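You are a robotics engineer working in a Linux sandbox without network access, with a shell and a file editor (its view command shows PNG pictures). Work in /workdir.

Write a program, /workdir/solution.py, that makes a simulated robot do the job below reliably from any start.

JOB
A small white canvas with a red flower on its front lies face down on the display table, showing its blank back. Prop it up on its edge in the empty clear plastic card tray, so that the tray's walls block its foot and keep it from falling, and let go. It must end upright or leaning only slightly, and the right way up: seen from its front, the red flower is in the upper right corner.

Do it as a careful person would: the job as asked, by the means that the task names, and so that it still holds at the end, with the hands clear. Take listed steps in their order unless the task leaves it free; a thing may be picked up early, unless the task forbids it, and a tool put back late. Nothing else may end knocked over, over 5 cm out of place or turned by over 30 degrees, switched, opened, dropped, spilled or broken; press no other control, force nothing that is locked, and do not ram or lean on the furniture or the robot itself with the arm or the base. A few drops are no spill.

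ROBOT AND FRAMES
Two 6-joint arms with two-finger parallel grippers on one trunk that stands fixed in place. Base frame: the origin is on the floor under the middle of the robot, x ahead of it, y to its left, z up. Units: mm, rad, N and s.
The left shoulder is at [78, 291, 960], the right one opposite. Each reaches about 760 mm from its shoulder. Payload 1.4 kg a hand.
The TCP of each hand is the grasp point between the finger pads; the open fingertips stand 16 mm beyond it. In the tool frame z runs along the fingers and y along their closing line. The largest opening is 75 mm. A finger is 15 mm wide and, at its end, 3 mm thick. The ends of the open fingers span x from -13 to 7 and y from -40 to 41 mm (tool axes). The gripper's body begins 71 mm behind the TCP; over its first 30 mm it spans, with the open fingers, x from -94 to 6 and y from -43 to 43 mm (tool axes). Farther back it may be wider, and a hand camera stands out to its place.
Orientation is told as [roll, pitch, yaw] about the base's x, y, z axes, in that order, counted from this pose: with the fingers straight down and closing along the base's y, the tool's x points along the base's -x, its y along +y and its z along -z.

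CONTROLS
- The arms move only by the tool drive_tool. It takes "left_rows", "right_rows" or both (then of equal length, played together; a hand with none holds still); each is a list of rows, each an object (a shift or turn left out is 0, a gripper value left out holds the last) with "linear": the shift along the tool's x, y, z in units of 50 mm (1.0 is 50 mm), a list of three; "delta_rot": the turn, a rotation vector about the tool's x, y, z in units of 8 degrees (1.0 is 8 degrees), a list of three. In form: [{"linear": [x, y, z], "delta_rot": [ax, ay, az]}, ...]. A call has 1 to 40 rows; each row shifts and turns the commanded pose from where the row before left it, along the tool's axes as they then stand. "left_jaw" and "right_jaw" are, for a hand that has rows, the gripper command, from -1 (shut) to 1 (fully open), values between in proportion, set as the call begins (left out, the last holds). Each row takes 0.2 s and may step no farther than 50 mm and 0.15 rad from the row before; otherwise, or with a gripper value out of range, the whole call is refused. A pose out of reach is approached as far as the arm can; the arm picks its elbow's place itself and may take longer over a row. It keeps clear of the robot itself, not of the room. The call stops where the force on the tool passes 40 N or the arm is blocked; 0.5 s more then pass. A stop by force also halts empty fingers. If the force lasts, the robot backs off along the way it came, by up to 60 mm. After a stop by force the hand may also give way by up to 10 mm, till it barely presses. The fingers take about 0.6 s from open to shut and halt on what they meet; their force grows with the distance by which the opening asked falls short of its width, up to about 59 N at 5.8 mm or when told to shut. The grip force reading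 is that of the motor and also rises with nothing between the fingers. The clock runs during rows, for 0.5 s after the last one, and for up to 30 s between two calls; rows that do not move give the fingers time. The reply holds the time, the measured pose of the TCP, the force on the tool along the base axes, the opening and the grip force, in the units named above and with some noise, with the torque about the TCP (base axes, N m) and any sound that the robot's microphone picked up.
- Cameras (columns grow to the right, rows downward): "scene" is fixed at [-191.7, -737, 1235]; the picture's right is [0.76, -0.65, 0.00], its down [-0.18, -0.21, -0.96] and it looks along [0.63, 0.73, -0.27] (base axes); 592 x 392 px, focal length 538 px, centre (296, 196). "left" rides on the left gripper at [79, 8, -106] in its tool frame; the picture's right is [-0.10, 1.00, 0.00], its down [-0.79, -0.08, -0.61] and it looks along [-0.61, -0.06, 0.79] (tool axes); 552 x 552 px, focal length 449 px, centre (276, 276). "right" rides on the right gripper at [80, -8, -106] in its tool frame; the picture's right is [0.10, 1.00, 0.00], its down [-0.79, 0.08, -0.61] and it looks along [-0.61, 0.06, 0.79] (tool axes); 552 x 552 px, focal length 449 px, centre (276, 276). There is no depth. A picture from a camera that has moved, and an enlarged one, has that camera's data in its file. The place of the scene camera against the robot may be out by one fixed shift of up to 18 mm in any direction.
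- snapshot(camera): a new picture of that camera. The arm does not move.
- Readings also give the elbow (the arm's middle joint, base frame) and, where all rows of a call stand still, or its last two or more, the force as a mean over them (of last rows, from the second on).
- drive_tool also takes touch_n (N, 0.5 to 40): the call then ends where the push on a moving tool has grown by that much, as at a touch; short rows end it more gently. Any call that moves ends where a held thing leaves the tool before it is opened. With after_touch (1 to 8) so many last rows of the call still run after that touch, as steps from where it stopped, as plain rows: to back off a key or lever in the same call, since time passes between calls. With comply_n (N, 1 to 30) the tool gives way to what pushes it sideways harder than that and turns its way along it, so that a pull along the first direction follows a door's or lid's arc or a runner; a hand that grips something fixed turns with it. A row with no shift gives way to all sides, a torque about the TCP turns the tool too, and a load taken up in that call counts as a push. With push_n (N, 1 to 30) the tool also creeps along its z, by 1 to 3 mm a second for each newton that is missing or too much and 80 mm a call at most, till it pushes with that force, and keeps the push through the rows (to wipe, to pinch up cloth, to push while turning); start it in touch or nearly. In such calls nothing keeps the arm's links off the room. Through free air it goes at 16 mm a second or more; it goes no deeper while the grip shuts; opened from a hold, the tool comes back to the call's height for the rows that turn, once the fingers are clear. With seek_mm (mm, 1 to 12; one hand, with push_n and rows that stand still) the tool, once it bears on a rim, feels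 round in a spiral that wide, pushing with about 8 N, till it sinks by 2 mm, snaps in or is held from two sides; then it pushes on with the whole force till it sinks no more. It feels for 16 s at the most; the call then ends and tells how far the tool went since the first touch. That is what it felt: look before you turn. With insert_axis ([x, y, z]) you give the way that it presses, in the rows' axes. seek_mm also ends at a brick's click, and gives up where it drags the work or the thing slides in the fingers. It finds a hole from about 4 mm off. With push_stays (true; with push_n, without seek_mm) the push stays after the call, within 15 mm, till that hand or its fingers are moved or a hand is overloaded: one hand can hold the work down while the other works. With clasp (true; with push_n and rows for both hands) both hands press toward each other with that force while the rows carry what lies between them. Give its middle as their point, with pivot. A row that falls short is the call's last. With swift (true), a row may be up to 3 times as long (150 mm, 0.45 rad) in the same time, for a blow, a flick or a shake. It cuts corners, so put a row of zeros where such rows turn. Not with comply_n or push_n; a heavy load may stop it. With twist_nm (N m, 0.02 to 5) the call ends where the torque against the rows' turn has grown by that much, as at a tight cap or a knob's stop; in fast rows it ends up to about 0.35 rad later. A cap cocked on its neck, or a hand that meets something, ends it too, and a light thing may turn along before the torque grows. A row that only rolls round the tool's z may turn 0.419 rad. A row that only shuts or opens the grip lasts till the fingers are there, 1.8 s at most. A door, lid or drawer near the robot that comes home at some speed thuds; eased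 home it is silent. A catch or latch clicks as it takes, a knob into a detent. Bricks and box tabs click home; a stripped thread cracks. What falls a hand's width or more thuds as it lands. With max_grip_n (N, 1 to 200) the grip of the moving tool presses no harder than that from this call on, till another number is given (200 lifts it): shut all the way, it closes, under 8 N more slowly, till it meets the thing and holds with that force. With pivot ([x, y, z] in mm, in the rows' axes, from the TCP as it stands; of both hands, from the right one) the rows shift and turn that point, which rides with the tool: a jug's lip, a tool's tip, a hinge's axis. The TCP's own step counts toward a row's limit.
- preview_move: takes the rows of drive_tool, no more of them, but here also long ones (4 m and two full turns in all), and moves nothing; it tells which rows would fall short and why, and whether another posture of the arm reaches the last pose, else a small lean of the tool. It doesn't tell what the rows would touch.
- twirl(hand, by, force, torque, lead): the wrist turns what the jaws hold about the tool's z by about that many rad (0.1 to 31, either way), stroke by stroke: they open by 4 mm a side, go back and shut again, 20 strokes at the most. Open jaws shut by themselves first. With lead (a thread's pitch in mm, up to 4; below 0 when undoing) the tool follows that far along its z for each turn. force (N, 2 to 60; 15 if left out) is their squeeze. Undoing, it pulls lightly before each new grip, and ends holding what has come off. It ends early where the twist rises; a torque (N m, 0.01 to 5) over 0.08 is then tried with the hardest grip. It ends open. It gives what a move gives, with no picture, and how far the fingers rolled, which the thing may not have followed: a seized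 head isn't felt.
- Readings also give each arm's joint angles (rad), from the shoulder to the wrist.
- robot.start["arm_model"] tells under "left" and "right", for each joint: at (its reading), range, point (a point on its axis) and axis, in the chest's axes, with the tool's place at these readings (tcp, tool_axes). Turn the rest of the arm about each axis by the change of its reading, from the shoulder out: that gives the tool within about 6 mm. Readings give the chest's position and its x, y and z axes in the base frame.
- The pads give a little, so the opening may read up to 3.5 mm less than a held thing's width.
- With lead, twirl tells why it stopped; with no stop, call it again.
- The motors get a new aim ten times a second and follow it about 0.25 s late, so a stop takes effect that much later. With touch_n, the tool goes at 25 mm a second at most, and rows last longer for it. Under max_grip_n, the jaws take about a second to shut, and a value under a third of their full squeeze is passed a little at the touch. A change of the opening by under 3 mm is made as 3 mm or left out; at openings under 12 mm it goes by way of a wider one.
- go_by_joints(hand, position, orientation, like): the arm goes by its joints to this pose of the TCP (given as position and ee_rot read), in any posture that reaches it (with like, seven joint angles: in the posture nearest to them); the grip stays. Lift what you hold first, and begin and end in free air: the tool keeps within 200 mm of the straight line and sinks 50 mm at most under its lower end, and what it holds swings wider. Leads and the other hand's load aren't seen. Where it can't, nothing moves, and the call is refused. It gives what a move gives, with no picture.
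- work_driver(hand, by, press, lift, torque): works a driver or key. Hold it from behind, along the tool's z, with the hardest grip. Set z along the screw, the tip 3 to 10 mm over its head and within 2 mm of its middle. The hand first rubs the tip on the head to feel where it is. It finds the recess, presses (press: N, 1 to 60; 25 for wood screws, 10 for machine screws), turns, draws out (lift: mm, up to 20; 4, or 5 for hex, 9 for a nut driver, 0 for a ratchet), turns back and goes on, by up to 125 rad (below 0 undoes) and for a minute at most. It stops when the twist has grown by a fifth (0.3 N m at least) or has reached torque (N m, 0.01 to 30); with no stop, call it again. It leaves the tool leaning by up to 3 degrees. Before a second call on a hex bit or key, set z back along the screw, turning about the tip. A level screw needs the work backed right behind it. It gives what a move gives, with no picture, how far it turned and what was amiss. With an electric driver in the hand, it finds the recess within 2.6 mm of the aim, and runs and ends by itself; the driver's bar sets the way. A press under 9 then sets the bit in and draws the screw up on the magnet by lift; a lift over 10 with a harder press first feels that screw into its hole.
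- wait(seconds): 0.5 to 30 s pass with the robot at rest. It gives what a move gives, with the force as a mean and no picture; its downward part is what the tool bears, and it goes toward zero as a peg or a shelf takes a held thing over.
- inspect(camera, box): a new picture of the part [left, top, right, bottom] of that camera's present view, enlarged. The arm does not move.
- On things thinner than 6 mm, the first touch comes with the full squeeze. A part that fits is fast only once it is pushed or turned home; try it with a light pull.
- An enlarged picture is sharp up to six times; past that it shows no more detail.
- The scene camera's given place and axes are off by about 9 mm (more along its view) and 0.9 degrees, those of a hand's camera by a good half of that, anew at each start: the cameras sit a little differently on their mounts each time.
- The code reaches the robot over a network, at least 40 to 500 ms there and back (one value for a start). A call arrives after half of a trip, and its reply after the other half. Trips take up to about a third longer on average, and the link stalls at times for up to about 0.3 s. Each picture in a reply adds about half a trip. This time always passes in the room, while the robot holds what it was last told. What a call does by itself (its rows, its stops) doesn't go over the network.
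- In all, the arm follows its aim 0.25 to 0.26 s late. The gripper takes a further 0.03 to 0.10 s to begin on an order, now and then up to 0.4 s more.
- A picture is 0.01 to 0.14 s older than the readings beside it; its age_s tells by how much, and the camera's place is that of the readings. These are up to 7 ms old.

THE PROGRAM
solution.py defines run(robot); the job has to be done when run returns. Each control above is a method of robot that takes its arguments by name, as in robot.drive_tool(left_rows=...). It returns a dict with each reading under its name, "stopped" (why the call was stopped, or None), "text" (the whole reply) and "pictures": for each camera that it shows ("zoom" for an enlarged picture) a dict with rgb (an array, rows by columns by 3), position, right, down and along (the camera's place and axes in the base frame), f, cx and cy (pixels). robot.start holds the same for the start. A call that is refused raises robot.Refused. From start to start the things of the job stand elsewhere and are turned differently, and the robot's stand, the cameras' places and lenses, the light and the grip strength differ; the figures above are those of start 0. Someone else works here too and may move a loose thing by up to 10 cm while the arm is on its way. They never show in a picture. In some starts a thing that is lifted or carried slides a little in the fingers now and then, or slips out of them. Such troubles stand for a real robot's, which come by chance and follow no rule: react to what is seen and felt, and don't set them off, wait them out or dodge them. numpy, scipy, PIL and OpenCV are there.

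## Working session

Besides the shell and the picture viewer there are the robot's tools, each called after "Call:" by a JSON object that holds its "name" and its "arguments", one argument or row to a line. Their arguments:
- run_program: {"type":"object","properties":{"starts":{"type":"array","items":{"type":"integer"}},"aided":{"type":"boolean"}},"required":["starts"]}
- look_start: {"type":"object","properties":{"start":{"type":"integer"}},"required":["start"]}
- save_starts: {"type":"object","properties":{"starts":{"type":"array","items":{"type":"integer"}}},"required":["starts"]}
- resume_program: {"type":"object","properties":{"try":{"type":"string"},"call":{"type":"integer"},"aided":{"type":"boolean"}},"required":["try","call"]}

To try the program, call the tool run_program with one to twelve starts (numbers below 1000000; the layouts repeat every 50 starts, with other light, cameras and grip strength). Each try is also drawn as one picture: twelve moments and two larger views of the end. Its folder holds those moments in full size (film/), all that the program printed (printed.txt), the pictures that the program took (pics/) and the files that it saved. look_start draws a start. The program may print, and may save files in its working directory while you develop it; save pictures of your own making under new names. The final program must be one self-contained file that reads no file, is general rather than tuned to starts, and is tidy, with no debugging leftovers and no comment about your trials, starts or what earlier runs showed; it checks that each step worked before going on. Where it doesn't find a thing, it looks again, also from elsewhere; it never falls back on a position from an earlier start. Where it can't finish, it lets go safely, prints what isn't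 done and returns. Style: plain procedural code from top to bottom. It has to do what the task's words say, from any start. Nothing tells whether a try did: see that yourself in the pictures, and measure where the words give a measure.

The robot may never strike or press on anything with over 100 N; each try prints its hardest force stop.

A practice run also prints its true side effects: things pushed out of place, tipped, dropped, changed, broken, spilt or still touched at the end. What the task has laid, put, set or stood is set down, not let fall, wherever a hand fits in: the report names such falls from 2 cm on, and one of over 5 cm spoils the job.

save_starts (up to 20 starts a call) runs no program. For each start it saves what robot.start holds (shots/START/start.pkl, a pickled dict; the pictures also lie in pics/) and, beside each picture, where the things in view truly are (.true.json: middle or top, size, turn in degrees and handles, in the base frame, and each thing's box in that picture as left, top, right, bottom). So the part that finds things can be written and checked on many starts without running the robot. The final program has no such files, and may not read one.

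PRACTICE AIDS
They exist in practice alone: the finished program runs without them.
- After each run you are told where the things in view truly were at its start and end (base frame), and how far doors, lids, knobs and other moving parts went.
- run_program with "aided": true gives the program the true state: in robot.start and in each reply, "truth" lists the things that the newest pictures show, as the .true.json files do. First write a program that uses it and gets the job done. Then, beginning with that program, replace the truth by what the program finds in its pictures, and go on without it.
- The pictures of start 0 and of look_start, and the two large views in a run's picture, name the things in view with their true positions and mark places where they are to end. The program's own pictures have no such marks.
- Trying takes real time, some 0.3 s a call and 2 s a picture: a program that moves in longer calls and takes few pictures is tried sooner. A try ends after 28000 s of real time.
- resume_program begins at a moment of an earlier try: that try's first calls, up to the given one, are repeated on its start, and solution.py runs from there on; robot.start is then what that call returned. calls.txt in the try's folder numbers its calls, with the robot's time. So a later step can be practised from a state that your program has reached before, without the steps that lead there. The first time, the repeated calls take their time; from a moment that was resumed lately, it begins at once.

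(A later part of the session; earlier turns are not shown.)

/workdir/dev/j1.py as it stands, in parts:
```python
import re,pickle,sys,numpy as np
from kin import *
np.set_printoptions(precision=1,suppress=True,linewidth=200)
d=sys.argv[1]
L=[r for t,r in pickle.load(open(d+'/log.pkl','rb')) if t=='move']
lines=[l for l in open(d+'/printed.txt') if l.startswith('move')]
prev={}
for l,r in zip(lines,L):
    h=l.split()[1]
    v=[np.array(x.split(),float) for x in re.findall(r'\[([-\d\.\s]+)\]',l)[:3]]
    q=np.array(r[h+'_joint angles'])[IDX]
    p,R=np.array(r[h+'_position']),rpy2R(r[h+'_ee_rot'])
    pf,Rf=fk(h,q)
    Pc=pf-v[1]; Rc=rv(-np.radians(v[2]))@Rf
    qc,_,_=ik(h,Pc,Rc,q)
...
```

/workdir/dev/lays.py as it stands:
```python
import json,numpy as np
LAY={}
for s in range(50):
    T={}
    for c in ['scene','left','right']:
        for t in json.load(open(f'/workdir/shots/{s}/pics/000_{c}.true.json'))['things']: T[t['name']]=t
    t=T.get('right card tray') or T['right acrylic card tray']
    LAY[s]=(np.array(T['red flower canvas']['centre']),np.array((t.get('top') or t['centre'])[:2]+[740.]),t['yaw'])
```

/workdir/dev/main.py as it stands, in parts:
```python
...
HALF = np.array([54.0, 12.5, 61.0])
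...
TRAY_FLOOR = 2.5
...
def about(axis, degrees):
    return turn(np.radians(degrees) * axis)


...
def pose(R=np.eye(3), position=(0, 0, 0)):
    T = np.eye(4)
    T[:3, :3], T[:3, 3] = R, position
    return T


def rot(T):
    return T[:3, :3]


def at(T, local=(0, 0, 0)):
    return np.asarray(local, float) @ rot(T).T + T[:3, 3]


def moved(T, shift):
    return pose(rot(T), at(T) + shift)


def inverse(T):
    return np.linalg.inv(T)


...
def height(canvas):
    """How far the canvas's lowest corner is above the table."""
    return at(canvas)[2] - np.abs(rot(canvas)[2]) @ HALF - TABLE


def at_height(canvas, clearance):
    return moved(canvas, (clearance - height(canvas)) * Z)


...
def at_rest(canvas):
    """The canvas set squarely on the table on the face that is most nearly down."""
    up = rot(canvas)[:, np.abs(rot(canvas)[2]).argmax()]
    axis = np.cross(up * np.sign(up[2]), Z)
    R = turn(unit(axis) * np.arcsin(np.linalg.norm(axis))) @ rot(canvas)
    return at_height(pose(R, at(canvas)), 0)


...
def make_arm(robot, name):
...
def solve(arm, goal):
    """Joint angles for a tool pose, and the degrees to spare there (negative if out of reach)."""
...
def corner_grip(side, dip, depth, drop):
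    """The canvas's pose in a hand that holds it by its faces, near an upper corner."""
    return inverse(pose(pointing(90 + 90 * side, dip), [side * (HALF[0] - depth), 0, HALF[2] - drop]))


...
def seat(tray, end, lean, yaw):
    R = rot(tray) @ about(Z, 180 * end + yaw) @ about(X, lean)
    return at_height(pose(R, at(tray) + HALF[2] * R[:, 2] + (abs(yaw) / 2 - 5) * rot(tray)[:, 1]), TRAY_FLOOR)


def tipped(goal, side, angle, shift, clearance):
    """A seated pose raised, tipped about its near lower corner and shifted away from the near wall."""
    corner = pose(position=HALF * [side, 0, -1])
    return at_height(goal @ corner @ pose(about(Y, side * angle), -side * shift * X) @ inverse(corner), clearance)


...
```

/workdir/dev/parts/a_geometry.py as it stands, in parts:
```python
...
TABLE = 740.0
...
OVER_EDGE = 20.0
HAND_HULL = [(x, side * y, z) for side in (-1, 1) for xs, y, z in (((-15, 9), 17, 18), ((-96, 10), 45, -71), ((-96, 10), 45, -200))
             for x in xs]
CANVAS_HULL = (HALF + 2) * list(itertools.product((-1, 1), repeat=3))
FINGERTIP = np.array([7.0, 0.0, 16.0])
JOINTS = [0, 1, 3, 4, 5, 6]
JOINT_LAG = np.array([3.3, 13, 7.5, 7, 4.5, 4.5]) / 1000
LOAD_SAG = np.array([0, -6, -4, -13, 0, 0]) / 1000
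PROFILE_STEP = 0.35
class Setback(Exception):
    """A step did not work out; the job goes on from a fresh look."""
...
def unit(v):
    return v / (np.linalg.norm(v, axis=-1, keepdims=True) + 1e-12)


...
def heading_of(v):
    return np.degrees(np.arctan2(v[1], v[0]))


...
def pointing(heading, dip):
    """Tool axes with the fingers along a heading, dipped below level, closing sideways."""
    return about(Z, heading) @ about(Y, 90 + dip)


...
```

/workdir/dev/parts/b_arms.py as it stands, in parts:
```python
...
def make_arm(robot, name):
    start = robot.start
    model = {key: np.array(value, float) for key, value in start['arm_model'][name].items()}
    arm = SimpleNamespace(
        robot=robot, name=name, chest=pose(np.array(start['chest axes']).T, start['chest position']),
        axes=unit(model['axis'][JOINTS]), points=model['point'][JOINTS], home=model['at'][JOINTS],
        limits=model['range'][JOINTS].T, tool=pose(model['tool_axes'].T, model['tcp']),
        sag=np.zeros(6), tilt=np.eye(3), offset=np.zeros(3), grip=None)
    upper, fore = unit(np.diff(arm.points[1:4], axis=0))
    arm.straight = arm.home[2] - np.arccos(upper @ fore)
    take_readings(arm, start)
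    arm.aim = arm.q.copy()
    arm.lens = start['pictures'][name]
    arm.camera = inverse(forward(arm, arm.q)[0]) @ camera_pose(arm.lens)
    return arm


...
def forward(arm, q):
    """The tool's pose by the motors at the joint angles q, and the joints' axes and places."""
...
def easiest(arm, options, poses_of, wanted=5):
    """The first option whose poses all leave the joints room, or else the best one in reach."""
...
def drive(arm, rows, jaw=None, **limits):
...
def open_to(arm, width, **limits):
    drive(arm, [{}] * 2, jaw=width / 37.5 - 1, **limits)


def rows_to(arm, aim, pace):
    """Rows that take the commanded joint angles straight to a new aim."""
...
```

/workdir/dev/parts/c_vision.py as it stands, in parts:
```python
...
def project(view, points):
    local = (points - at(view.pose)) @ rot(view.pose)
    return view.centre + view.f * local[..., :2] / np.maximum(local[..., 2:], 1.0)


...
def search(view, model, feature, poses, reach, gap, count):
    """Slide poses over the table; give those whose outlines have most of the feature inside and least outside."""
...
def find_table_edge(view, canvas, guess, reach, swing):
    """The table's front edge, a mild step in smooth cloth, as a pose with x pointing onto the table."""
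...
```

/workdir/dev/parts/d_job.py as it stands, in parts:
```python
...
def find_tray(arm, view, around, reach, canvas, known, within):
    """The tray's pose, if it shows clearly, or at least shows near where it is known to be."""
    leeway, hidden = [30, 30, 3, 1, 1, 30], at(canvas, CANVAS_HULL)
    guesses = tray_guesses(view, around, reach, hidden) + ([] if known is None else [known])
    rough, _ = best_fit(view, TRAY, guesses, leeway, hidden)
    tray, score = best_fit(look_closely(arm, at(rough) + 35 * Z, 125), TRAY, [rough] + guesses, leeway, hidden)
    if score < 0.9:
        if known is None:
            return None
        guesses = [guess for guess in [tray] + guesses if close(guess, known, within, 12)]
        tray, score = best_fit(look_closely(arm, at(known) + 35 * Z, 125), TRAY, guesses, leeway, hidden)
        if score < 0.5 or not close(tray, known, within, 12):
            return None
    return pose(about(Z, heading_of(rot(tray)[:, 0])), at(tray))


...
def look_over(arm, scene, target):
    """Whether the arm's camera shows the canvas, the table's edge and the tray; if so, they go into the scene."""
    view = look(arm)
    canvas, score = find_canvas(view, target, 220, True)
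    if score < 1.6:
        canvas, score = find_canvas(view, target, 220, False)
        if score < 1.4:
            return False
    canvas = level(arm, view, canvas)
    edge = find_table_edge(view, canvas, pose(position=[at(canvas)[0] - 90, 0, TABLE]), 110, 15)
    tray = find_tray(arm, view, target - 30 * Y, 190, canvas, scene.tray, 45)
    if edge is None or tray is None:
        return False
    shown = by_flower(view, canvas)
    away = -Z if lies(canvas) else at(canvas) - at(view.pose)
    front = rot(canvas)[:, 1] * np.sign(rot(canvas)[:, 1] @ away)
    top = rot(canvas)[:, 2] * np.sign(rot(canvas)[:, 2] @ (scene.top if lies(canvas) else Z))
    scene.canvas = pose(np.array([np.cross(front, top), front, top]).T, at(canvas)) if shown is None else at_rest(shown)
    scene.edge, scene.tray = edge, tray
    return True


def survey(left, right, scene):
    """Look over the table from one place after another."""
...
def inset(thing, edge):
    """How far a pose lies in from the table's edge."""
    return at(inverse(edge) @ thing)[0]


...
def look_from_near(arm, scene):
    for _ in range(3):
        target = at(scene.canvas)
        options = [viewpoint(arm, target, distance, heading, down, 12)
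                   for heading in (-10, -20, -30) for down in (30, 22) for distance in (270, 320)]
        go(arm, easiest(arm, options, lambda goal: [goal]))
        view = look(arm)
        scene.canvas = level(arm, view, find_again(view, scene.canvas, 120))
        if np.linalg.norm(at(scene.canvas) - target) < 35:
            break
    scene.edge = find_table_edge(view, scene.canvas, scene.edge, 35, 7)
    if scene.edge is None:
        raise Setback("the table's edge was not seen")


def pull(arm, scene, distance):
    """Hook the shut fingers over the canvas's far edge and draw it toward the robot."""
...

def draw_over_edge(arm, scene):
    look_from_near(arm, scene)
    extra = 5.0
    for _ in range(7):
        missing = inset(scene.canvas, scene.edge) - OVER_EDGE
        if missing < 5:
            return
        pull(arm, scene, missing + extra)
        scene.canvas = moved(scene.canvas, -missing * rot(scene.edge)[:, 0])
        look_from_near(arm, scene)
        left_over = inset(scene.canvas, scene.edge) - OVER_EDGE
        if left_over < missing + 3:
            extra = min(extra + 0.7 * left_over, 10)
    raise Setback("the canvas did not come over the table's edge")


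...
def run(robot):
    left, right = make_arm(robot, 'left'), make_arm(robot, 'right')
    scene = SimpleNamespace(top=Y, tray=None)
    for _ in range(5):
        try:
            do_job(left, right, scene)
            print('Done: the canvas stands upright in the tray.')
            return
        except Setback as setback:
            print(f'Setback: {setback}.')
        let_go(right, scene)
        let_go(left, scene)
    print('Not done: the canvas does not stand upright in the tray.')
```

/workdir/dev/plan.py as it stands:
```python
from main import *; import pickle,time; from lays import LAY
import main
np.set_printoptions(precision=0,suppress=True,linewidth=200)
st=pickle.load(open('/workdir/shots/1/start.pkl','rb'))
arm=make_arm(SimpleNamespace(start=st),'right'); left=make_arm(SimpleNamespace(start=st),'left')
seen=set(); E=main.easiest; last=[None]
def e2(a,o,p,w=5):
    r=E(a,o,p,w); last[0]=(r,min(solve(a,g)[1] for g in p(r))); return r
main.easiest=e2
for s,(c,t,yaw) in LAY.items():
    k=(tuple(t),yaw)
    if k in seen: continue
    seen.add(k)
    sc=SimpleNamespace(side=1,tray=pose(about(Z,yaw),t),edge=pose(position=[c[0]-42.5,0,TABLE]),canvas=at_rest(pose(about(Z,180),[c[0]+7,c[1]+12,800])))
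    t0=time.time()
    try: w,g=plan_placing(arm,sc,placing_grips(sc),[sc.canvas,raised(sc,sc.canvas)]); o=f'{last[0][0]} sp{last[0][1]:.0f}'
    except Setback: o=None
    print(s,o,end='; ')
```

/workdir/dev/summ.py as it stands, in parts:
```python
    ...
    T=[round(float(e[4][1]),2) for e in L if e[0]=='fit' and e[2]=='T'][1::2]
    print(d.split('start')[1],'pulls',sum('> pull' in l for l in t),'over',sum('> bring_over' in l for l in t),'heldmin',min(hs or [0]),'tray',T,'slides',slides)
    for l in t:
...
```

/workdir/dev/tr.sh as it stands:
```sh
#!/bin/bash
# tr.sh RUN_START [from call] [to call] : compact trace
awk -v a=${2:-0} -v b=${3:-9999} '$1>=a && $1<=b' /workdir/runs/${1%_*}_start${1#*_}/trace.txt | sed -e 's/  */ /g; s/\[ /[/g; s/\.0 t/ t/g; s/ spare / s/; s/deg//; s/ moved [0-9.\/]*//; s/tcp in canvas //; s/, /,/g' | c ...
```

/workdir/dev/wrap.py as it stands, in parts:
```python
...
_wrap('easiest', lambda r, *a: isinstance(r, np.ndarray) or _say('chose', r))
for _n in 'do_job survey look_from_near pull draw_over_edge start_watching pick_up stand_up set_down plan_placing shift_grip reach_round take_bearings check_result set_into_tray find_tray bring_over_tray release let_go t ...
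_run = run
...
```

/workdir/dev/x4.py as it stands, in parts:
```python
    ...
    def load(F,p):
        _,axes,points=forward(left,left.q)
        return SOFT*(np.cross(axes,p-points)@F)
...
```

```bash
cd /workdir/dev; ./tr.sh 030_62 68 76 | grep -v " go \|jaw"; echo; ./tr.sh 030_70 65 73| grep -v " go \|jaw"; echo; ./tr.sh 030_74 67 75| grep -v " go \|jaw"; cat show.py
```

```text
 68 137.9 FIT C [660.3 -91.4 815.4 hx1.6 upz+ t0.0] score 1.91 | C=[660,-98,814] y-179 t1 T=[657,-95,785] y2 t0
 68 137.9 held h 14.4 [-18. 0.1 27.9] dip 23.5 corr [0.5 0. 0.2] [-6.3 7.2 3.7]
 68 137.9 > set_down
 70 140.5 FIT C [662.1 -90.9 805.6 hx1.9 upz+ t0.0] score 1.84 | C=[662,-97,804] y-179 t0 T=[659,-94,785] y2 t0
 70 140.5 held h 4 [-19.3 0.1 27.5] dip 23.7 corr [0.4 0. 0.3] [-6.2 3.5 3.7]
 70 140.5 > release
 73 147.9 > check_result
 74 147.9 FIT C [662.6 -91.1 805.3 hx1.9 upz+ t0.0] score 1.81 | C=[662,-96,804] y-179 t0 T=[659,-94,785] y2 t0
 74 147.9 flower [662.6 -91.1 805.3 hx1.9 upz+ t0.0]
 75 147.9 > find_tray
 75 147.9 FIT T [729.5 -144.9 739.3 hx116.0 upz+ t0.2] score 0.59 | C=[662,-96,804] y-179 t0 T=[659,-94,785] y2 t0
 76 147.9 FIT T [735.1 -155.5 739.0 hx116.6 upz+ t0.9] score 0.99 | C=[662,-96,804] y-179 t0 T=[659,-94,785] y2 t0
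 76 147.9 SETBACK the canvas was not seen upright in the tray ['do_job','check_result'] C=[662,-96,804] y-179 t0 T=[659,-94,785] y2 t0
 76 147.9 > let_go
 76 147.9 > release

 65 160.8 FIT C [634.2 -84.1 812.0 hx-0.8 upz+ t0.0] score 1.79 | C=[629,-92,815] y178 t1 T=[626,-89,785] y-2 t0
 65 160.8 held h 10.6 [-20.2 -0.1 32.4] dip 25.2 corr [0.6 -0. 0.3] [14.9 9. -9.6]
 65 160.8 > set_down
 67 163.9 FIT C [637.1 -84.1 801.5 hx-0.8 upz+ t0.0] score 1.84 | C=[632,-92,805] y178 t1 T=[629,-89,785] y-2 t0
 67 163.9 held h 0.3 [-21.8 -0.1 32.8] dip 25.2 corr [0.6 -0. 0.3] [14.9 5.8 -9.6]
 67 163.9 > release
 70 172.6 > check_result
 71 172.6 FIT C [636.9 -83.1 800.9 hx-1.1 upz+ t0.0] score 1.75 | C=[632,-92,804] y178 t0 T=[629,-89,785] y-2 t0
 71 172.6 flower [636.9 -83.1 800.9 hx-1.1 upz+ t0.0]
 72 172.6 > find_tray
 72 172.6 FIT T [681.2 -89.6 739.9 hx118.0 upz+ t0.1] score 0.49 | C=[632,-92,804] y178 t0 T=[629,-89,785] y-2 t0
 73 172.6 FIT T [687.0 -99.5 739.2 hx118.9 upz+ t1.5] score 0.94 | C=[632,-92,804] y178 t0 T=[629,-89,785] y-2 t0
 73 172.6 SETBACK the canvas was not seen upright in the tray ['do_job','check_result'] C=[632,-92,804] y178 t0 T=[629,-89,785] y-2 t0
 73 172.6 > let_go
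 73 172.6 > release

 67 169.9 FIT C [608.7 -102.5 812.6 hx-10.8 upz+ t0.5] score 1.96 | C=[614,-93,817] y170 t0 T=[612,-90,785] y-9 t0
 67 169.9 held h 11 [-16.8 -0.1 30.6] dip 24.9 corr [3.1 -0.2 -1.8] [16.9 -15.5 -8.7]
 67 169.9 > set_down
 69 173.3 FIT C [609.5 -103.0 799.4 hx-11.1 upz+ t0.1] score 1.96 | C=[615,-93,804] y171 t0 T=[613,-90,785] y-9 t0
 69 173.3 held h -2.1 [-17.6 -0.1 29.8] dip 24.7 corr [3.5 -0.3 -2.2] [17. -15. -8.7]
 69 173.3 > release
 72 181.8 > check_result
 73 181.8 FIT C [609.3 -102.7 799.0 hx-10.3 upz+ t0.0] score 1.86 | C=[615,-93,804] y171 t0 T=[613,-90,785] y-9 t0
 73 181.8 flower [609.3 -102.7 799.0 hx-10.3 upz+ t0.0]
 74 181.8 > find_tray
 74 181.8 FIT T [681.9 -173.9 740.5 hx115.1 upz+ t0.5] score 0.64 | C=[615,-93,804] y171 t0 T=[613,-90,785] y-9 t0
 75 181.8 FIT T [662.9 -134.5 739.3 hx115.3 upz+ t0.9] score 0.97 | C=[615,-93,804] y171 t0 T=[613,-90,785] y-9 t0
 75 181.8 SETBACK the canvas was not seen upright in the tray ['do_job','check_result'] C=[615,-93,804] y171 t0 T=[613,-90,785] y-9 t0
 75 181.8 > let_go
 75 181.8 > release
import sys,pickle,glob
from main import *
def overlay(e,L,plain=False):
    kind=e[0]
    view=e[3] if kind=='fit' else e[2]
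    im=np.ascontiguousarray(view.rgb).copy()
    if im.mean()<120: im=np.clip(im*(120/im.mean()),0,255).astype(np.uint8)
    def line(a,b,col):
        a,b=project(view,np.array([a,b])); cv2.line(im,tuple(((a-.5)*16).astype(int)),tuple(((b-.5)*16).astype(int)),col,1,cv2.LINE_AA,4)
    if not plain:
      if kind=='fit':
        m=CANVAS if e[2]=='C' else TRAY
        mid,half,_=seen_pieces(view,m,e[4][0],m is CANVAS)
        for a,b in zip(mid-.4*half,mid+.4*half): line(a,b,(255,0,0))
        if len(e)>7:
          for H,w in e[7]:
            if np.linalg.norm(at(H)-at(view.pose))<200: continue
            for s in (-1,1):
                P=at(H,[[7,s*w/2,-40],[7,s*w/2,16],[-8,s*w/2,16],[-55,s*w/2,-30]])
                for a,b in zip(P,P[1:]): line(a,b,(0,255,255) if s>0 else (255,255,0))
        if len(e)>8 and e[8] is not None: cv2.polylines(im,[cv2.convexHull(project(view,e[8]).astype(np.int32))],True,(0,255,255),1)
      else:
        for y in range(-260,260,20): line(at(e[3][0],[0,y,0]),at(e[3][0],[0,y+8,0]),(255,0,0))
    im=np.ascontiguousarray(im[::-1,::-1])
    cv2.putText(im,f"{e[1]} {e[2] if kind=='fit' else 'E'} {e[4][1] if kind=='fit' else e[3][1]:.2f}",(5,20),0,.6,(255,255,0),2)
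    return im
if __name__=='__main__':
    ims=[]
    for a in sys.argv[1:]:
        if a.startswith('-'): continue
        if '_' in a: L=pickle.load(open(f'/workdir/runs/{a.split("_")[0]}_start{a.split("_")[1]}/log.pkl','rb')); continue
        kind='edge' if a[0]=='e' else 'fit'; n=int(a.strip('eCTp'))
        es=[e for e in L if e[0]==kind and e[1]==n and (a[0] not in 'CT' or e[2]==a[0])]
        ims.append(overlay(es[-1],L,a.endswith('p')))
    k=3 if len(ims)!=4 else 2; k=min(k,len(ims))
    while len(ims)%k: ims.append(ims[0]*0)
    M=np.vstack([np.hstack(ims[i:i+k]) for i in range(0,len(ims),k)])
    if '-s' in sys.argv: M=cv2.resize(M,None,fx=.7,fy=.7,interpolation=cv2.INTER_AREA)
    cv2.imwrite('/tmp/a.png',M[...,::-1])
```

```bash
cd /workdir/dev; python show.py 030_62 T76 030_70 T73 030_74 T75 -s
```

```text
(no output)
```

View /tmp/a.png

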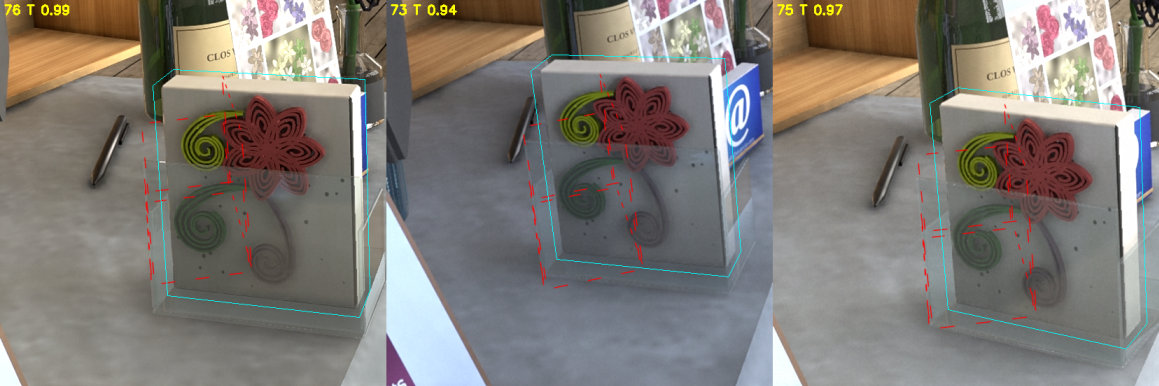

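```bash
cd /workdir/dev; python - <<'E'
import json,glob
from lays import LAY
print({k:LAY[k] for k in (5,11,28)})
seen=set()
for f in glob.glob('/workdir/shots/11/**/*.true.json',recursive=True):
    T=json.load(open(f)); T=T['things'] if isinstance(T,dict) else T
    for t in T:
        if t['name'] not in seen and any(w in t['name'] for w in ('sign','card','loop','bottle','clipboard','easel')):
            seen.add(t['name']); print({k:v for k,v in t.items() if k not in ('box','handles')})
E
cat cross.py; cat plan.py | tail -n +12
```

```text
{5: (array([643.,  31., 752.]), array([ 640., -105.,  740.]), 88.0), 11: (array([592., -19., 752.]), array([ 661., -154.,  740.]), 90.0), 28: (array([593.,  31., 752.]), array([ 629., -104.,  740.]), 92.0)}
{'name': 'right card tray', 'top': [661.0, -154.0, 742.0], 'size': [110.0, 54.0], 'yaw': 90.0}
{'name': 'contact card bundle', 'centre': [611.0, -289.0, 773.0], 'size': [78.0, 14.0, 62.0], 'yaw': -104.0, 'tilt': 0, 'foot_top_z': [742.0, 804.0]}
{'name': 'black loop flower', 'centre': [614.0, -413.0, 836.0], 'size': [82.0, 64.0, 179.0], 'yaw': -89.0, 'tilt': 3, 'foot_top_z': [744.0, 927.0]}
{'name': 'business card stand', 'centre': [611.0, -289.0, 760.0], 'size': [90.0, 24.0, 40.0], 'yaw': -104.0, 'tilt': 0, 'foot_top_z': [740.0, 780.0]}
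{'name': 'picture sign', 'centre': [664.0, -302.0, 826.0], 'size': [128.0, 77.0, 171.0], 'yaw': -104.0, 'tilt': 0, 'foot_top_z': [740.0, 911.0]}
{'name': 'right acrylic card tray', 'centre': [661.0, -154.0, 785.0], 'size': [120.0, 62.0, 90.0], 'yaw': 90.0, 'tilt': 0, 'foot_top_z': [740.0, 830.0]}
from main import *; import pickle,time; from lays import LAY
np.set_printoptions(precision=0,suppress=True,linewidth=200)
st=pickle.load(open('/workdir/shots/1/start.pkl','rb'))
arm=make_arm(SimpleNamespace(start=st),'right')
for s in (5,11,28):
  c,t,yaw=LAY[s]; tray=pose(about(Z,yaw),t)
  for dip,depth,drop in ((20,35,18),(25,35,18),(30,35,18),(35,35,18),(30,20,18),(25,20,12)):
    g=corner_grip(1,dip,depth,drop); o=f'{s} dip{dip} d{depth}:'
    for lean,y in ((0,-12),(8,-8),(12,-4),(12,-8),(16,0),(8,-14)):
        G=seat(tray,1,lean,y)
        st_=[G,tipped(G,1,0,-10,34),tipped(G,1,12,9,72),tipped(G,1,12,0,110)]
        o+=f' | l{lean} y{y} '+' '.join(f'{max(-30,solve(arm,S@inverse(g))[1]):3.0f}' for S in st_)
    T=seat(tray,1,8,-8)@inverse(g)
    print(o,'cam',at(T@arm.camera)-[c[0],c[1],0])
    if k in seen: continue
    seen.add(k)
    sc=SimpleNamespace(side=1,tray=pose(about(Z,yaw),t),edge=pose(position=[c[0]-42.5,0,TABLE]),canvas=at_rest(pose(about(Z,180),[c[0]+7,c[1]+12,800])))
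    t0=time.time()
    try: w,g=plan_placing(arm,sc,placing_grips(sc),[sc.canvas,raised(sc,sc.canvas)]); o=f'{last[0][0]} sp{last[0][1]:.0f}'
    except Setback: o=None
    print(s,o,end='; ')
```

```bash
cd /workdir/dev; cat > cross2.py <<'E'
from main import *; import pickle,time; from lays import LAY
np.set_printoptions(precision=0,suppress=True,linewidth=200)
st=pickle.load(open('/workdir/shots/1/start.pkl','rb'))
arm=make_arm(SimpleNamespace(start=st),'right')
def box(lo,hi,n=6): return np.array(list(itertools.product(*[np.linspace(a,b,n) for a,b in zip(lo,hi)])))
CLOUD=np.vstack([box((-94,-43,-101),(6,43,-71)),box((-74,-30,-230),(-14,30,-101)),box((66,-22,-124),(98,6,-100),3),box((0,-12,-130),(70,-4,-110),4),box((-40,-40,-71),(7,40,-45),3)])
def gap(T,c):
    P=at(T,CLOUD)
    S=at(inverse(pose(about(Z,-14),[c[0]+72,c[1]-283,740])),P)
    front=-38+45*np.clip(S[:,2],0,171)/171
    d1=np.linalg.norm(np.maximum(0,np.c_[np.maximum(front-S[:,0],S[:,0]-38),np.abs(S[:,1])-64,S[:,2]-171]),axis=1)
    S=at(inverse(pose(about(Z,-14),[c[0]+19,c[1]-270,740])),P)
    d2=np.linalg.norm(np.maximum(0,np.abs(S)-[12,45,64]),axis=1)
    S=at(inverse(pose(np.eye(3),[c[0]+22,c[1]-394,740])),P)
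    d3=np.linalg.norm(np.maximum(0,np.abs(S)-[32,41,187]),axis=1)
    return min(d1.min(),d2.min(),d3.min())
if __name__=='__main__':
 for s in (11,5,28):
  c,t,yaw=LAY[s]; tray=pose(about(Z,yaw),t)
  spot=at_rest(pose(about(Z,180),[c[0]+7,c[1]+6,800]))
  for dip,depth,drop in ((30,35,18),(30,48,24),(40,48,24),(50,48,24),(60,48,24),(70,54,24)):
    g=corner_grip(1,dip,depth,drop); o=f'{s} dip{dip} d{depth} spot {solve(arm,spot@inverse(g))[1]:.0f}:'
    for lean,y in ((0,-8),(8,-8),(12,-8),(16,0),(16,-8),(12,-12)):
        G=seat(tray,1,lean,y)
        st_=[G,tipped(G,1,12,9,72),tipped(G,1,12,0,110)]
        o+=f' | l{lean} y{y} '+' '.join(f'{max(-30,solve(arm,S@inverse(g))[1]):.0f}' for S in st_)+f' g{min(gap(S@inverse(g),c) for S in st_+[tipped(G,1,12,9,47)]):.0f}'
    print(o)
E
python cross2.py
```

```text
11 dip30 d35 spot 25: | l0 y-8 -30 -30 -30 g0 | l8 y-8 3 -5 -30 g0 | l12 y-8 11 8 3 g0 | l16 y0 4 -30 -30 g0 | l16 y-8 15 13 10 g2 | l12 y-12 15 15 12 g7
11 dip30 d48 spot 23: | l0 y-8 -30 -30 -30 g0 | l8 y-8 3 1 -24 g0 | l12 y-8 10 9 5 g0 | l16 y0 5 -30 -30 g0 | l16 y-8 15 14 11 g0 | l12 y-12 14 15 13 g2
11 dip40 d48 spot 18: | l0 y-8 -30 -30 -30 g0 | l8 y-8 -9 -21 -30 g0 | l12 y-8 9 6 -2 g6 | l16 y0 6 -24 -30 g0 | l16 y-8 14 12 9 g13 | l12 y-12 12 12 9 g18
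11 dip50 d48 spot 11: | l0 y-8 -30 -30 -30 g0 | l8 y-8 -30 -30 -30 g9 | l12 y-8 5 3 -25 g18 | l16 y0 6 -19 -30 g0 | l16 y-8 12 10 6 g25 | l12 y-12 9 9 4 g30
11 dip60 d48 spot -18: | l0 y-8 -30 -30 -30 g0 | l8 y-8 -30 -30 -30 g19 | l12 y-8 -7 -18 -30 g29 | l16 y0 4 -21 -30 g12 | l16 y-8 9 8 2 g37 | l12 y-12 3 3 -21 g41
11 dip70 d54 spot -89: | l0 y-8 -30 -30 -30 g7 | l8 y-8 -30 -30 -30 g30 | l12 y-8 -30 -30 -30 g41 | l16 y0 -4 -30 -30 g30 | l16 y-8 3 3 -26 g51 | l12 y-12 -27 -30 -30 g52
5 dip30 d35 spot 12: | l0 y-8 0 5 -3 g11 | l8 y-8 14 15 13 g21 | l12 y-8 18 19 16 g26 | l16 y0 15 12 8 g15 | l16 y-8 21 21 20 g31 | l12 y-12 21 22 20 g38
5 dip30 d48 spot 9: | l0 y-8 -1 6 1 g9 | l8 y-8 14 15 13 g19 | l12 y-8 17 18 17 g24 | l16 y0 15 13 9 g9 | l16 y-8 21 21 20 g29 | l12 y-12 20 22 20 g35
5 dip40 d48 spot -40: | l0 y-8 -30 -27 -30 g27 | l8 y-8 10 11 8 g36 | l12 y-8 15 15 13 g41 | l16 y0 14 12 8 g33 | l16 y-8 19 19 17 g45 | l12 y-12 17 19 17 g50
5 dip50 d48 spot -108: | l0 y-8 -30 -30 -30 g39 | l8 y-8 5 6 -3 g45 | l12 y-8 11 12 9 g49 | l16 y0 12 10 6 g41 | l16 y-8 16 17 14 g54 | l12 y-12 13 15 12 g59
5 dip60 d48 spot -118: | l0 y-8 -30 -30 -30 g42 | l8 y-8 -26 -17 -30 g49 | l12 y-8 6 8 2 g54 | l16 y0 10 8 2 g44 | l16 y-8 12 13 10 g61 | l12 y-12 8 11 7 g65
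5 dip70 d54 spot -130: | l0 y-8 -30 -30 -30 g58 | l8 y-8 -30 -30 -30 g66 | l12 y-8 -27 -12 -30 g72 | l16 y0 4 3 -24 g63 | l16 y-8 6 8 4 g79 | l12 y-12 -25 2 -27 g81
28 dip30 d35 spot 20: | l0 y-8 -16 -9 -30 g7 | l8 y-8 13 13 9 g8 | l12 y-8 17 17 14 g8 | l16 y0 13 7 -1 g1 | l16 y-8 21 20 18 g9 | l12 y-12 20 21 19 g10
28 dip30 d48 spot 18: | l0 y-8 -14 -0 -27 g2 | l8 y-8 13 13 10 g2 | l12 y-8 17 17 15 g3 | l16 y0 14 9 4 g1 | l16 y-8 20 20 18 g5 | l12 y-12 20 21 19 g5
28 dip40 d48 spot 12: | l0 y-8 -30 -30 -30 g13 | l8 y-8 10 9 5 g26 | l12 y-8 15 14 11 g26 | l16 y0 14 10 5 g15 | l16 y-8 19 18 16 g27 | l12 y-12 17 18 16 g29
28 dip50 d48 spot -14: | l0 y-8 -30 -30 -30 g20 | l8 y-8 6 5 -12 g36 | l12 y-8 12 12 8 g43 | l16 y0 13 9 4 g26 | l16 y-8 17 16 14 g43 | l12 y-12 14 15 12 g44
28 dip60 d48 spot -91: | l0 y-8 -30 -30 -30 g27 | l8 y-8 -12 -14 -30 g44 | l12 y-8 8 8 3 g45 | l16 y0 11 8 2 g38 | l16 y-8 14 14 11 g46 | l12 y-12 10 11 7 g47
28 dip70 d54 spot -106: | l0 y-8 -30 -30 -30 g35 | l8 y-8 -30 -30 -30 g57 | l12 y-8 -3 1 -30 g63 | l16 y0 8 5 -15 g53 | l16 y-8 9 10 6 g64 | l12 y-12 1 5 -14 g66
```

```bash
cd /workdir/dev; cat > cross3.py <<'E'
from cross2 import *
def seat2(tray,end,lean,yaw):
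    R = rot(tray) @ about(Z, 180 * end + yaw) @ about(X, lean)
    s=min(abs(yaw)/2-5,-43.5*R[:,2]@rot(tray)[:,1])
    return at_height(pose(R, at(tray) + HALF[2] * R[:, 2] + s * rot(tray)[:, 1]), TRAY_FLOOR)
def up(G,T,share):
    return moved(T,share*(height(T)-height(G))*rot(G)[:,2]*[1,1,0])
for s in (11,5,28):
  c,t,yaw=LAY[s]; tray=pose(about(Z,yaw),t)
  spot=at_rest(pose(about(Z,180),[c[0]+7,c[1]+6,800]))
  res=[]
  for dip,depth,drop in itertools.product((30,35,40,45,50),(35,48),(24,)):
    g=corner_grip(1,dip,depth,drop); sp=min(solve(arm,S@inverse(g))[1] for S in (spot,tipped(spot,1,12,0,115)))
    if sp<2: continue
    for lean,y in ((4,-8),(4,-12),(8,-4),(8,-8),(8,-12),(12,-4),(12,-8),(14,-6),(16,0),(16,-4),(14,-9),(12,-12)):
        G=seat2(tray,1,lean,y); slack=16-54*np.sin(np.radians(abs(y)))-43.5*np.tan(np.radians(lean))
        st_=[G,up(G,tipped(G,1,0,-10,40),.7),up(G,tipped(G,1,12,9,72),.7),up(G,tipped(G,1,12,0,115),.7)]
        ss=[max(-30,solve(arm,S@inverse(g))[1]) for S in st_]; gp=min(gap(S@inverse(g),c) for S in st_+[up(G,tipped(G,1,12,-8,47),.7)])
        if min(ss)>1 and gp>5: res.append((round(slack,1),dip,depth,lean,y,round(sp),np.round(ss).tolist(),round(gp)))
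  print(s)
  for r in sorted(res,reverse=True)[:14]: print('  ',r)
E
python cross3.py
```

```text
11
   (np.float64(-0.5), 50, 48, 14, -6, 11, [4.0, 4.0, 6.0, 1.0], 7)
   (np.float64(-0.5), 50, 35, 14, -6, 13, [5.0, 4.0, 6.0, 1.0], 5)
   (np.float64(-3.3), 50, 48, 14, -9, 11, [7.0, 6.0, 9.0, 6.0], 15)
   (np.float64(-3.3), 50, 35, 14, -9, 13, [8.0, 7.0, 9.0, 7.0], 14)
   (np.float64(-3.3), 45, 48, 14, -9, 15, [8.0, 8.0, 10.0, 8.0], 9)
   (np.float64(-3.3), 45, 35, 14, -9, 17, [9.0, 9.0, 10.0, 8.0], 8)
   (np.float64(-4.5), 50, 48, 12, -12, 11, [5.0, 5.0, 9.0, 6.0], 20)
   (np.float64(-4.5), 50, 35, 12, -12, 13, [7.0, 6.0, 9.0, 6.0], 18)
   (np.float64(-4.5), 45, 48, 12, -12, 15, [8.0, 7.0, 10.0, 8.0], 14)
   (np.float64(-4.5), 45, 35, 12, -12, 17, [9.0, 8.0, 11.0, 8.0], 14)
   (np.float64(-4.5), 40, 48, 12, -12, 18, [9.0, 9.0, 12.0, 10.0], 9)
   (np.float64(-4.5), 40, 35, 12, -12, 20, [10.0, 10.0, 12.0, 10.0], 8)
5
   (np.float64(6.1), 35, 48, 8, -4, 4, [7.0, 6.0, 9.0, 5.0], 18)
   (np.float64(6.1), 35, 35, 8, -4, 8, [7.0, 6.0, 9.0, 5.0], 16)
   (np.float64(6.1), 30, 48, 8, -4, 9, [8.0, 8.0, 11.0, 8.0], 7)
   (np.float64(6.1), 30, 35, 8, -4, 12, [9.0, 8.0, 10.0, 8.0], 6)
   (np.float64(5.4), 35, 48, 4, -8, 4, [5.0, 3.0, 9.0, 5.0], 20)
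   (np.float64(5.4), 35, 35, 4, -8, 8, [6.0, 4.0, 9.0, 5.0], 19)
   (np.float64(5.4), 30, 48, 4, -8, 9, [8.0, 7.0, 12.0, 9.0], 12)
   (np.float64(5.4), 30, 35, 4, -8, 12, [9.0, 7.0, 12.0, 9.0], 11)
   (np.float64(3.5), 35, 48, 16, 0, 4, [13.0, 13.0, 14.0, 12.0], 20)
   (np.float64(3.5), 35, 35, 16, 0, 8, [13.0, 13.0, 13.0, 12.0], 16)
   (np.float64(3.5), 30, 48, 16, 0, 9, [13.0, 13.0, 14.0, 13.0], 9)
   (np.float64(3.5), 30, 35, 16, 0, 12, [13.0, 13.0, 13.0, 12.0], 9)
   (np.float64(3.0), 35, 48, 12, -4, 4, [12.0, 12.0, 14.0, 12.0], 20)
   (np.float64(3.0), 35, 35, 12, -4, 8, [12.0, 12.0, 14.0, 12.0], 17)
28
   (np.float64(3.5), 50, 35, 16, 0, 4, [11.0, 11.0, 11.0, 8.0], 11)
   (np.float64(3.5), 45, 48, 16, 0, 7, [12.0, 11.0, 11.0, 9.0], 15)
   (np.float64(3.5), 45, 35, 16, 0, 10, [12.0, 11.0, 11.0, 8.0], 12)
   (np.float64(3.5), 40, 48, 16, 0, 12, [12.0, 12.0, 11.0, 9.0], 9)
   (np.float64(3.5), 40, 35, 16, 0, 14, [12.0, 12.0, 11.0, 8.0], 5)
   (np.float64(3.0), 50, 35, 12, -4, 4, [9.0, 8.0, 9.0, 5.0], 12)
   (np.float64(3.0), 45, 48, 12, -4, 7, [9.0, 9.0, 10.0, 7.0], 21)
   (np.float64(3.0), 45, 35, 12, -4, 10, [10.0, 9.0, 10.0, 7.0], 13)
   (np.float64(3.0), 40, 48, 12, -4, 12, [10.0, 10.0, 11.0, 8.0], 15)
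   (np.float64(3.0), 40, 35, 12, -4, 14, [11.0, 10.0, 10.0, 8.0], 13)
   (np.float64(3.0), 35, 48, 12, -4, 15, [11.0, 11.0, 12.0, 9.0], 10)
   (np.float64(3.0), 35, 35, 12, -4, 17, [11.0, 11.0, 11.0, 9.0], 7)
   (np.float64(2.4), 50, 35, 8, -8, 4, [5.0, 3.0, 6.0, 1.0], 13)
   (np.float64(2.4), 45, 48, 8, -8, 7, [6.0, 5.0, 8.0, 4.0], 26)
```

```bash
cd /workdir/dev; cp -r parts parts_v3; python - <<'E'
import re
def sub(path, old, new, n=1):
    s=open(path).read(); assert s.count(old)>=1, (path, old[:60]); open(path,'w').write(s.replace(old,new,n))
def func(path, name, new):
    s=open(path).read(); m=re.search(r'^def '+name+r'\(.*?(?=\n\n\n|\Z)', s, re.S|re.M); assert m, name
    open(path,'w').write(s[:m.start()]+new.strip('\n')+s[m.end():]+('' if s[m.end():] else '\n'))
open('ed.py','w').write('''import re
def sub(path, old, new, n=1):
    s=open(path).read(); assert s.count(old)>=1, (path, old[:60]); open(path,'w').write(s.replace(old,new,n))
def func(path, name, new):
    s=open(path).read(); m=re.search(r'^def '+name+r'\\(.*?(?=\\n\\n\\n|\\Z)', s, re.S|re.M); assert m, name
    end=m.end()+(3 if not new and s[m.end():] else 0)
    open(path,'w').write(s[:m.start()]+new.strip('\\n')+s[end:]+('' if s[m.end():] else '\\n'))
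A,B,C,D=['parts/'+f for f in ('a_geometry.py','b_arms.py','c_vision.py','d_job.py')]
''')
A,B,C,D=['parts/'+f for f in ('a_geometry.py','b_arms.py','c_vision.py','d_job.py')]
sub(A,"FINGERTIP = np.array([7.0, 0.0, 16.0])\n","FINGERTIP = np.array([0.0, 0.0, 16.0])\n")
sub(A,"LOAD_SAG =","JOINT_GIVE = np.array([10, 10, 10, 54, 54, 54]) / 1e6\nLOAD_SAG =")
sub(A,'''HAND_HULL = [(x, side * y, z) for side in (-1, 1) for xs, y, z in (((-15, 9), 17, 18), ((-96, 10), 45, -71), ((-96, 10), 45, -200))
             for x in xs]''','''HAND_HULL = [*itertools.product((-15, 9), (-17, 17), [18]), *itertools.product((-96, 10), (-45, 45), (-71, -200))]''')
sub(B,"sag=np.zeros(6), tilt","sag=np.zeros(6), lean=np.zeros(6), tilt")
sub(B,"            arm.aim = arm.q.copy()\n            raise","            arm.aim, arm.lean = arm.q.copy(), np.zeros(6)\n            raise")
func(B,'go','''
def go(arm, *goals, pace=25, free=True, push=(0, 0, 0)):
    """Move through tool poses, aiming each soft joint past its goal by its friction, its sag and any push in N."""
    answers = [solve(arm, goal) for goal in goals]
    if min(spare for _, spare in answers) < -3:
        raise Setback(f'a pose is out of reach of the {arm.name} arm')
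    T, axes, points = forward(arm, arm.q)
    lean = JOINT_GIVE * (np.cross(axes, at(T, FINGERTIP) - points) @ push)
    sag = arm.sag + (0 if arm.grip is None else LOAD_SAG)
    rows, q = [], arm.q
    for wanted, _ in answers:
        way = np.sign(wanted - q) * (np.abs(wanted - q) > 0.2 * JOINT_LAG)
        taut = np.where(way, q + sag + way * JOINT_LAG, arm.aim - arm.lean) + lean
        rows += rows_to(arm, taut, 25) + rows_to(arm, taut + wanted - q, pace)
        q, arm.lean = wanted, lean
    drive(arm, rows + [{}])
    if free:
        arm.sag = np.clip(arm.sag + 0.3 * np.abs(way) * (q - arm.q), -0.03, 0.03)
''')
sub(D,"    if score < 0.9:\n        if known is None:","""    behind_canvas = np.linalg.norm(np.cross(at(canvas) - at(tray), unit(at(tray) + 45 * Z - at(view.pose)))) < 80
    if score < 0.9 or behind_canvas:
        if known is None:""")
sub(D,"""    behind_canvas = np.linalg.norm(np.cross(at(canvas) - at(tray), unit(at(tray) + 45 * Z - at(view.pose)))) < 80
    if score < 0.9 or behind_canvas:""","""    if score < 0.9 or hides(view, hidden, at(tray) + 45 * Z):""")
func(C,'without','''
def outline(view, corners):
    return cv2.convexHull(project(view, corners).astype(np.int32))


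def hides(view, corners, point):
    return cv2.pointPolygonTest(outline(view, corners), project(view, point).tolist(), False) > 0


def without(view, image, corners):
    """The image with a body blanked out, so that its edges are not taken for another thing's."""
    hidden = cv2.fillConvexPoly(np.zeros(image.shape[:2], np.uint8), outline(view, corners), 1)
    image = image.copy()
    image[hidden > 0] = np.nan
    return image
''')
sub(D,"    edge = find_table_edge(view, canvas, pose(position=[at(canvas)[0] - 90, 0, TABLE]), 110, 15)\n",
"""    if scene.edge is None:
        edge = find_table_edge(view, canvas, pose(position=[at(canvas)[0] - 90, 0, TABLE]), 110, 15)
    else:
        edge = find_table_edge(view, canvas, scene.edge, 50, 8)
""")
sub(D,"""    scene.edge = find_table_edge(view, scene.canvas, scene.edge, 35, 7)
    if scene.edge is None:
        raise Setback("the table's edge was not seen")
""","""    edge = find_table_edge(view, scene.canvas, scene.edge, 45, 7)
    if edge is None:
        raise Setback("the table's edge was not seen")
    scene.edge = edge
""")
sub(D,"SimpleNamespace(top=Y, tray=None)","SimpleNamespace(top=Y, edge=None, tray=None)")
func(D,'pull','''
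def drag(arm, scene, distance):
    """Press a fingertip on the canvas and draw it toward the robot. Rolled on its side, the hand reaches farther."""
    inward = rot(scene.edge)[:, 0]

    def touching(option):
        place, dip, swing = option
        R = pointing(heading_of(inward) + swing, dip) @ about(Z, -102)
        return pose(R, at(scene.canvas) + rot(scene.edge) @ [*place, HALF[1] - 5] - R @ FINGERTIP)

    options = itertools.product(((20, 0), (10, 20), (-10, 20), (-25, 25), (-33, 33)), (60, 56, 53), (-12, -20))
    start = touching(easiest(arm, options, lambda option: [moved(touching(option), 20 * Z)], 3))
    end = moved(start, -min(distance, inset(start @ pose(position=FINGERTIP), scene.edge) - 28) * inward)
    open_to(arm, 0, max_grip_n=10)
    go(arm, moved(start, 60 * Z - 40 * inward))
    go(arm, moved(start, 20 * Z))
    go(arm, start, pace=8, free=False)
    go(arm, start, pace=8, free=False, push=-4 * Z)
    go(arm, end, pace=5, free=False, push=-4 * Z - 3 * inward)
    go(arm, moved(end, 25 * Z), moved(end, 60 * Z - 30 * inward), pace=12, free=False)
    open_to(arm, 75)
''')
func(D,'draw_over_edge','''
def draw_over_edge(arm, scene):
    for _ in range(8):
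        look_from_near(arm, scene)
        missing = inset(scene.canvas, scene.edge) - OVER_EDGE
        if missing < 5:
            return
        drag(arm, scene, missing + 8)
        scene.canvas = moved(scene.canvas, -min(missing, 40) * rot(scene.edge)[:, 0])
    raise Setback("the canvas did not come over the table's edge")
''')
E
sed -i "s/ pull draw_over_edge/ drag draw_over_edge/" wrap.py; sed -i "s/'> pull'/'> drag'/" summ.py
cat > x5.py <<'E'

def _run(robot):
    left, right = make_arm(robot, 'left'), make_arm(robot, 'right')
    scene = SimpleNamespace(top=Y, edge=None, tray=None)
    survey(left,right,scene); draw_over_edge(left,scene)
E
./build.sh x5.py
```

```text
(no output)
```

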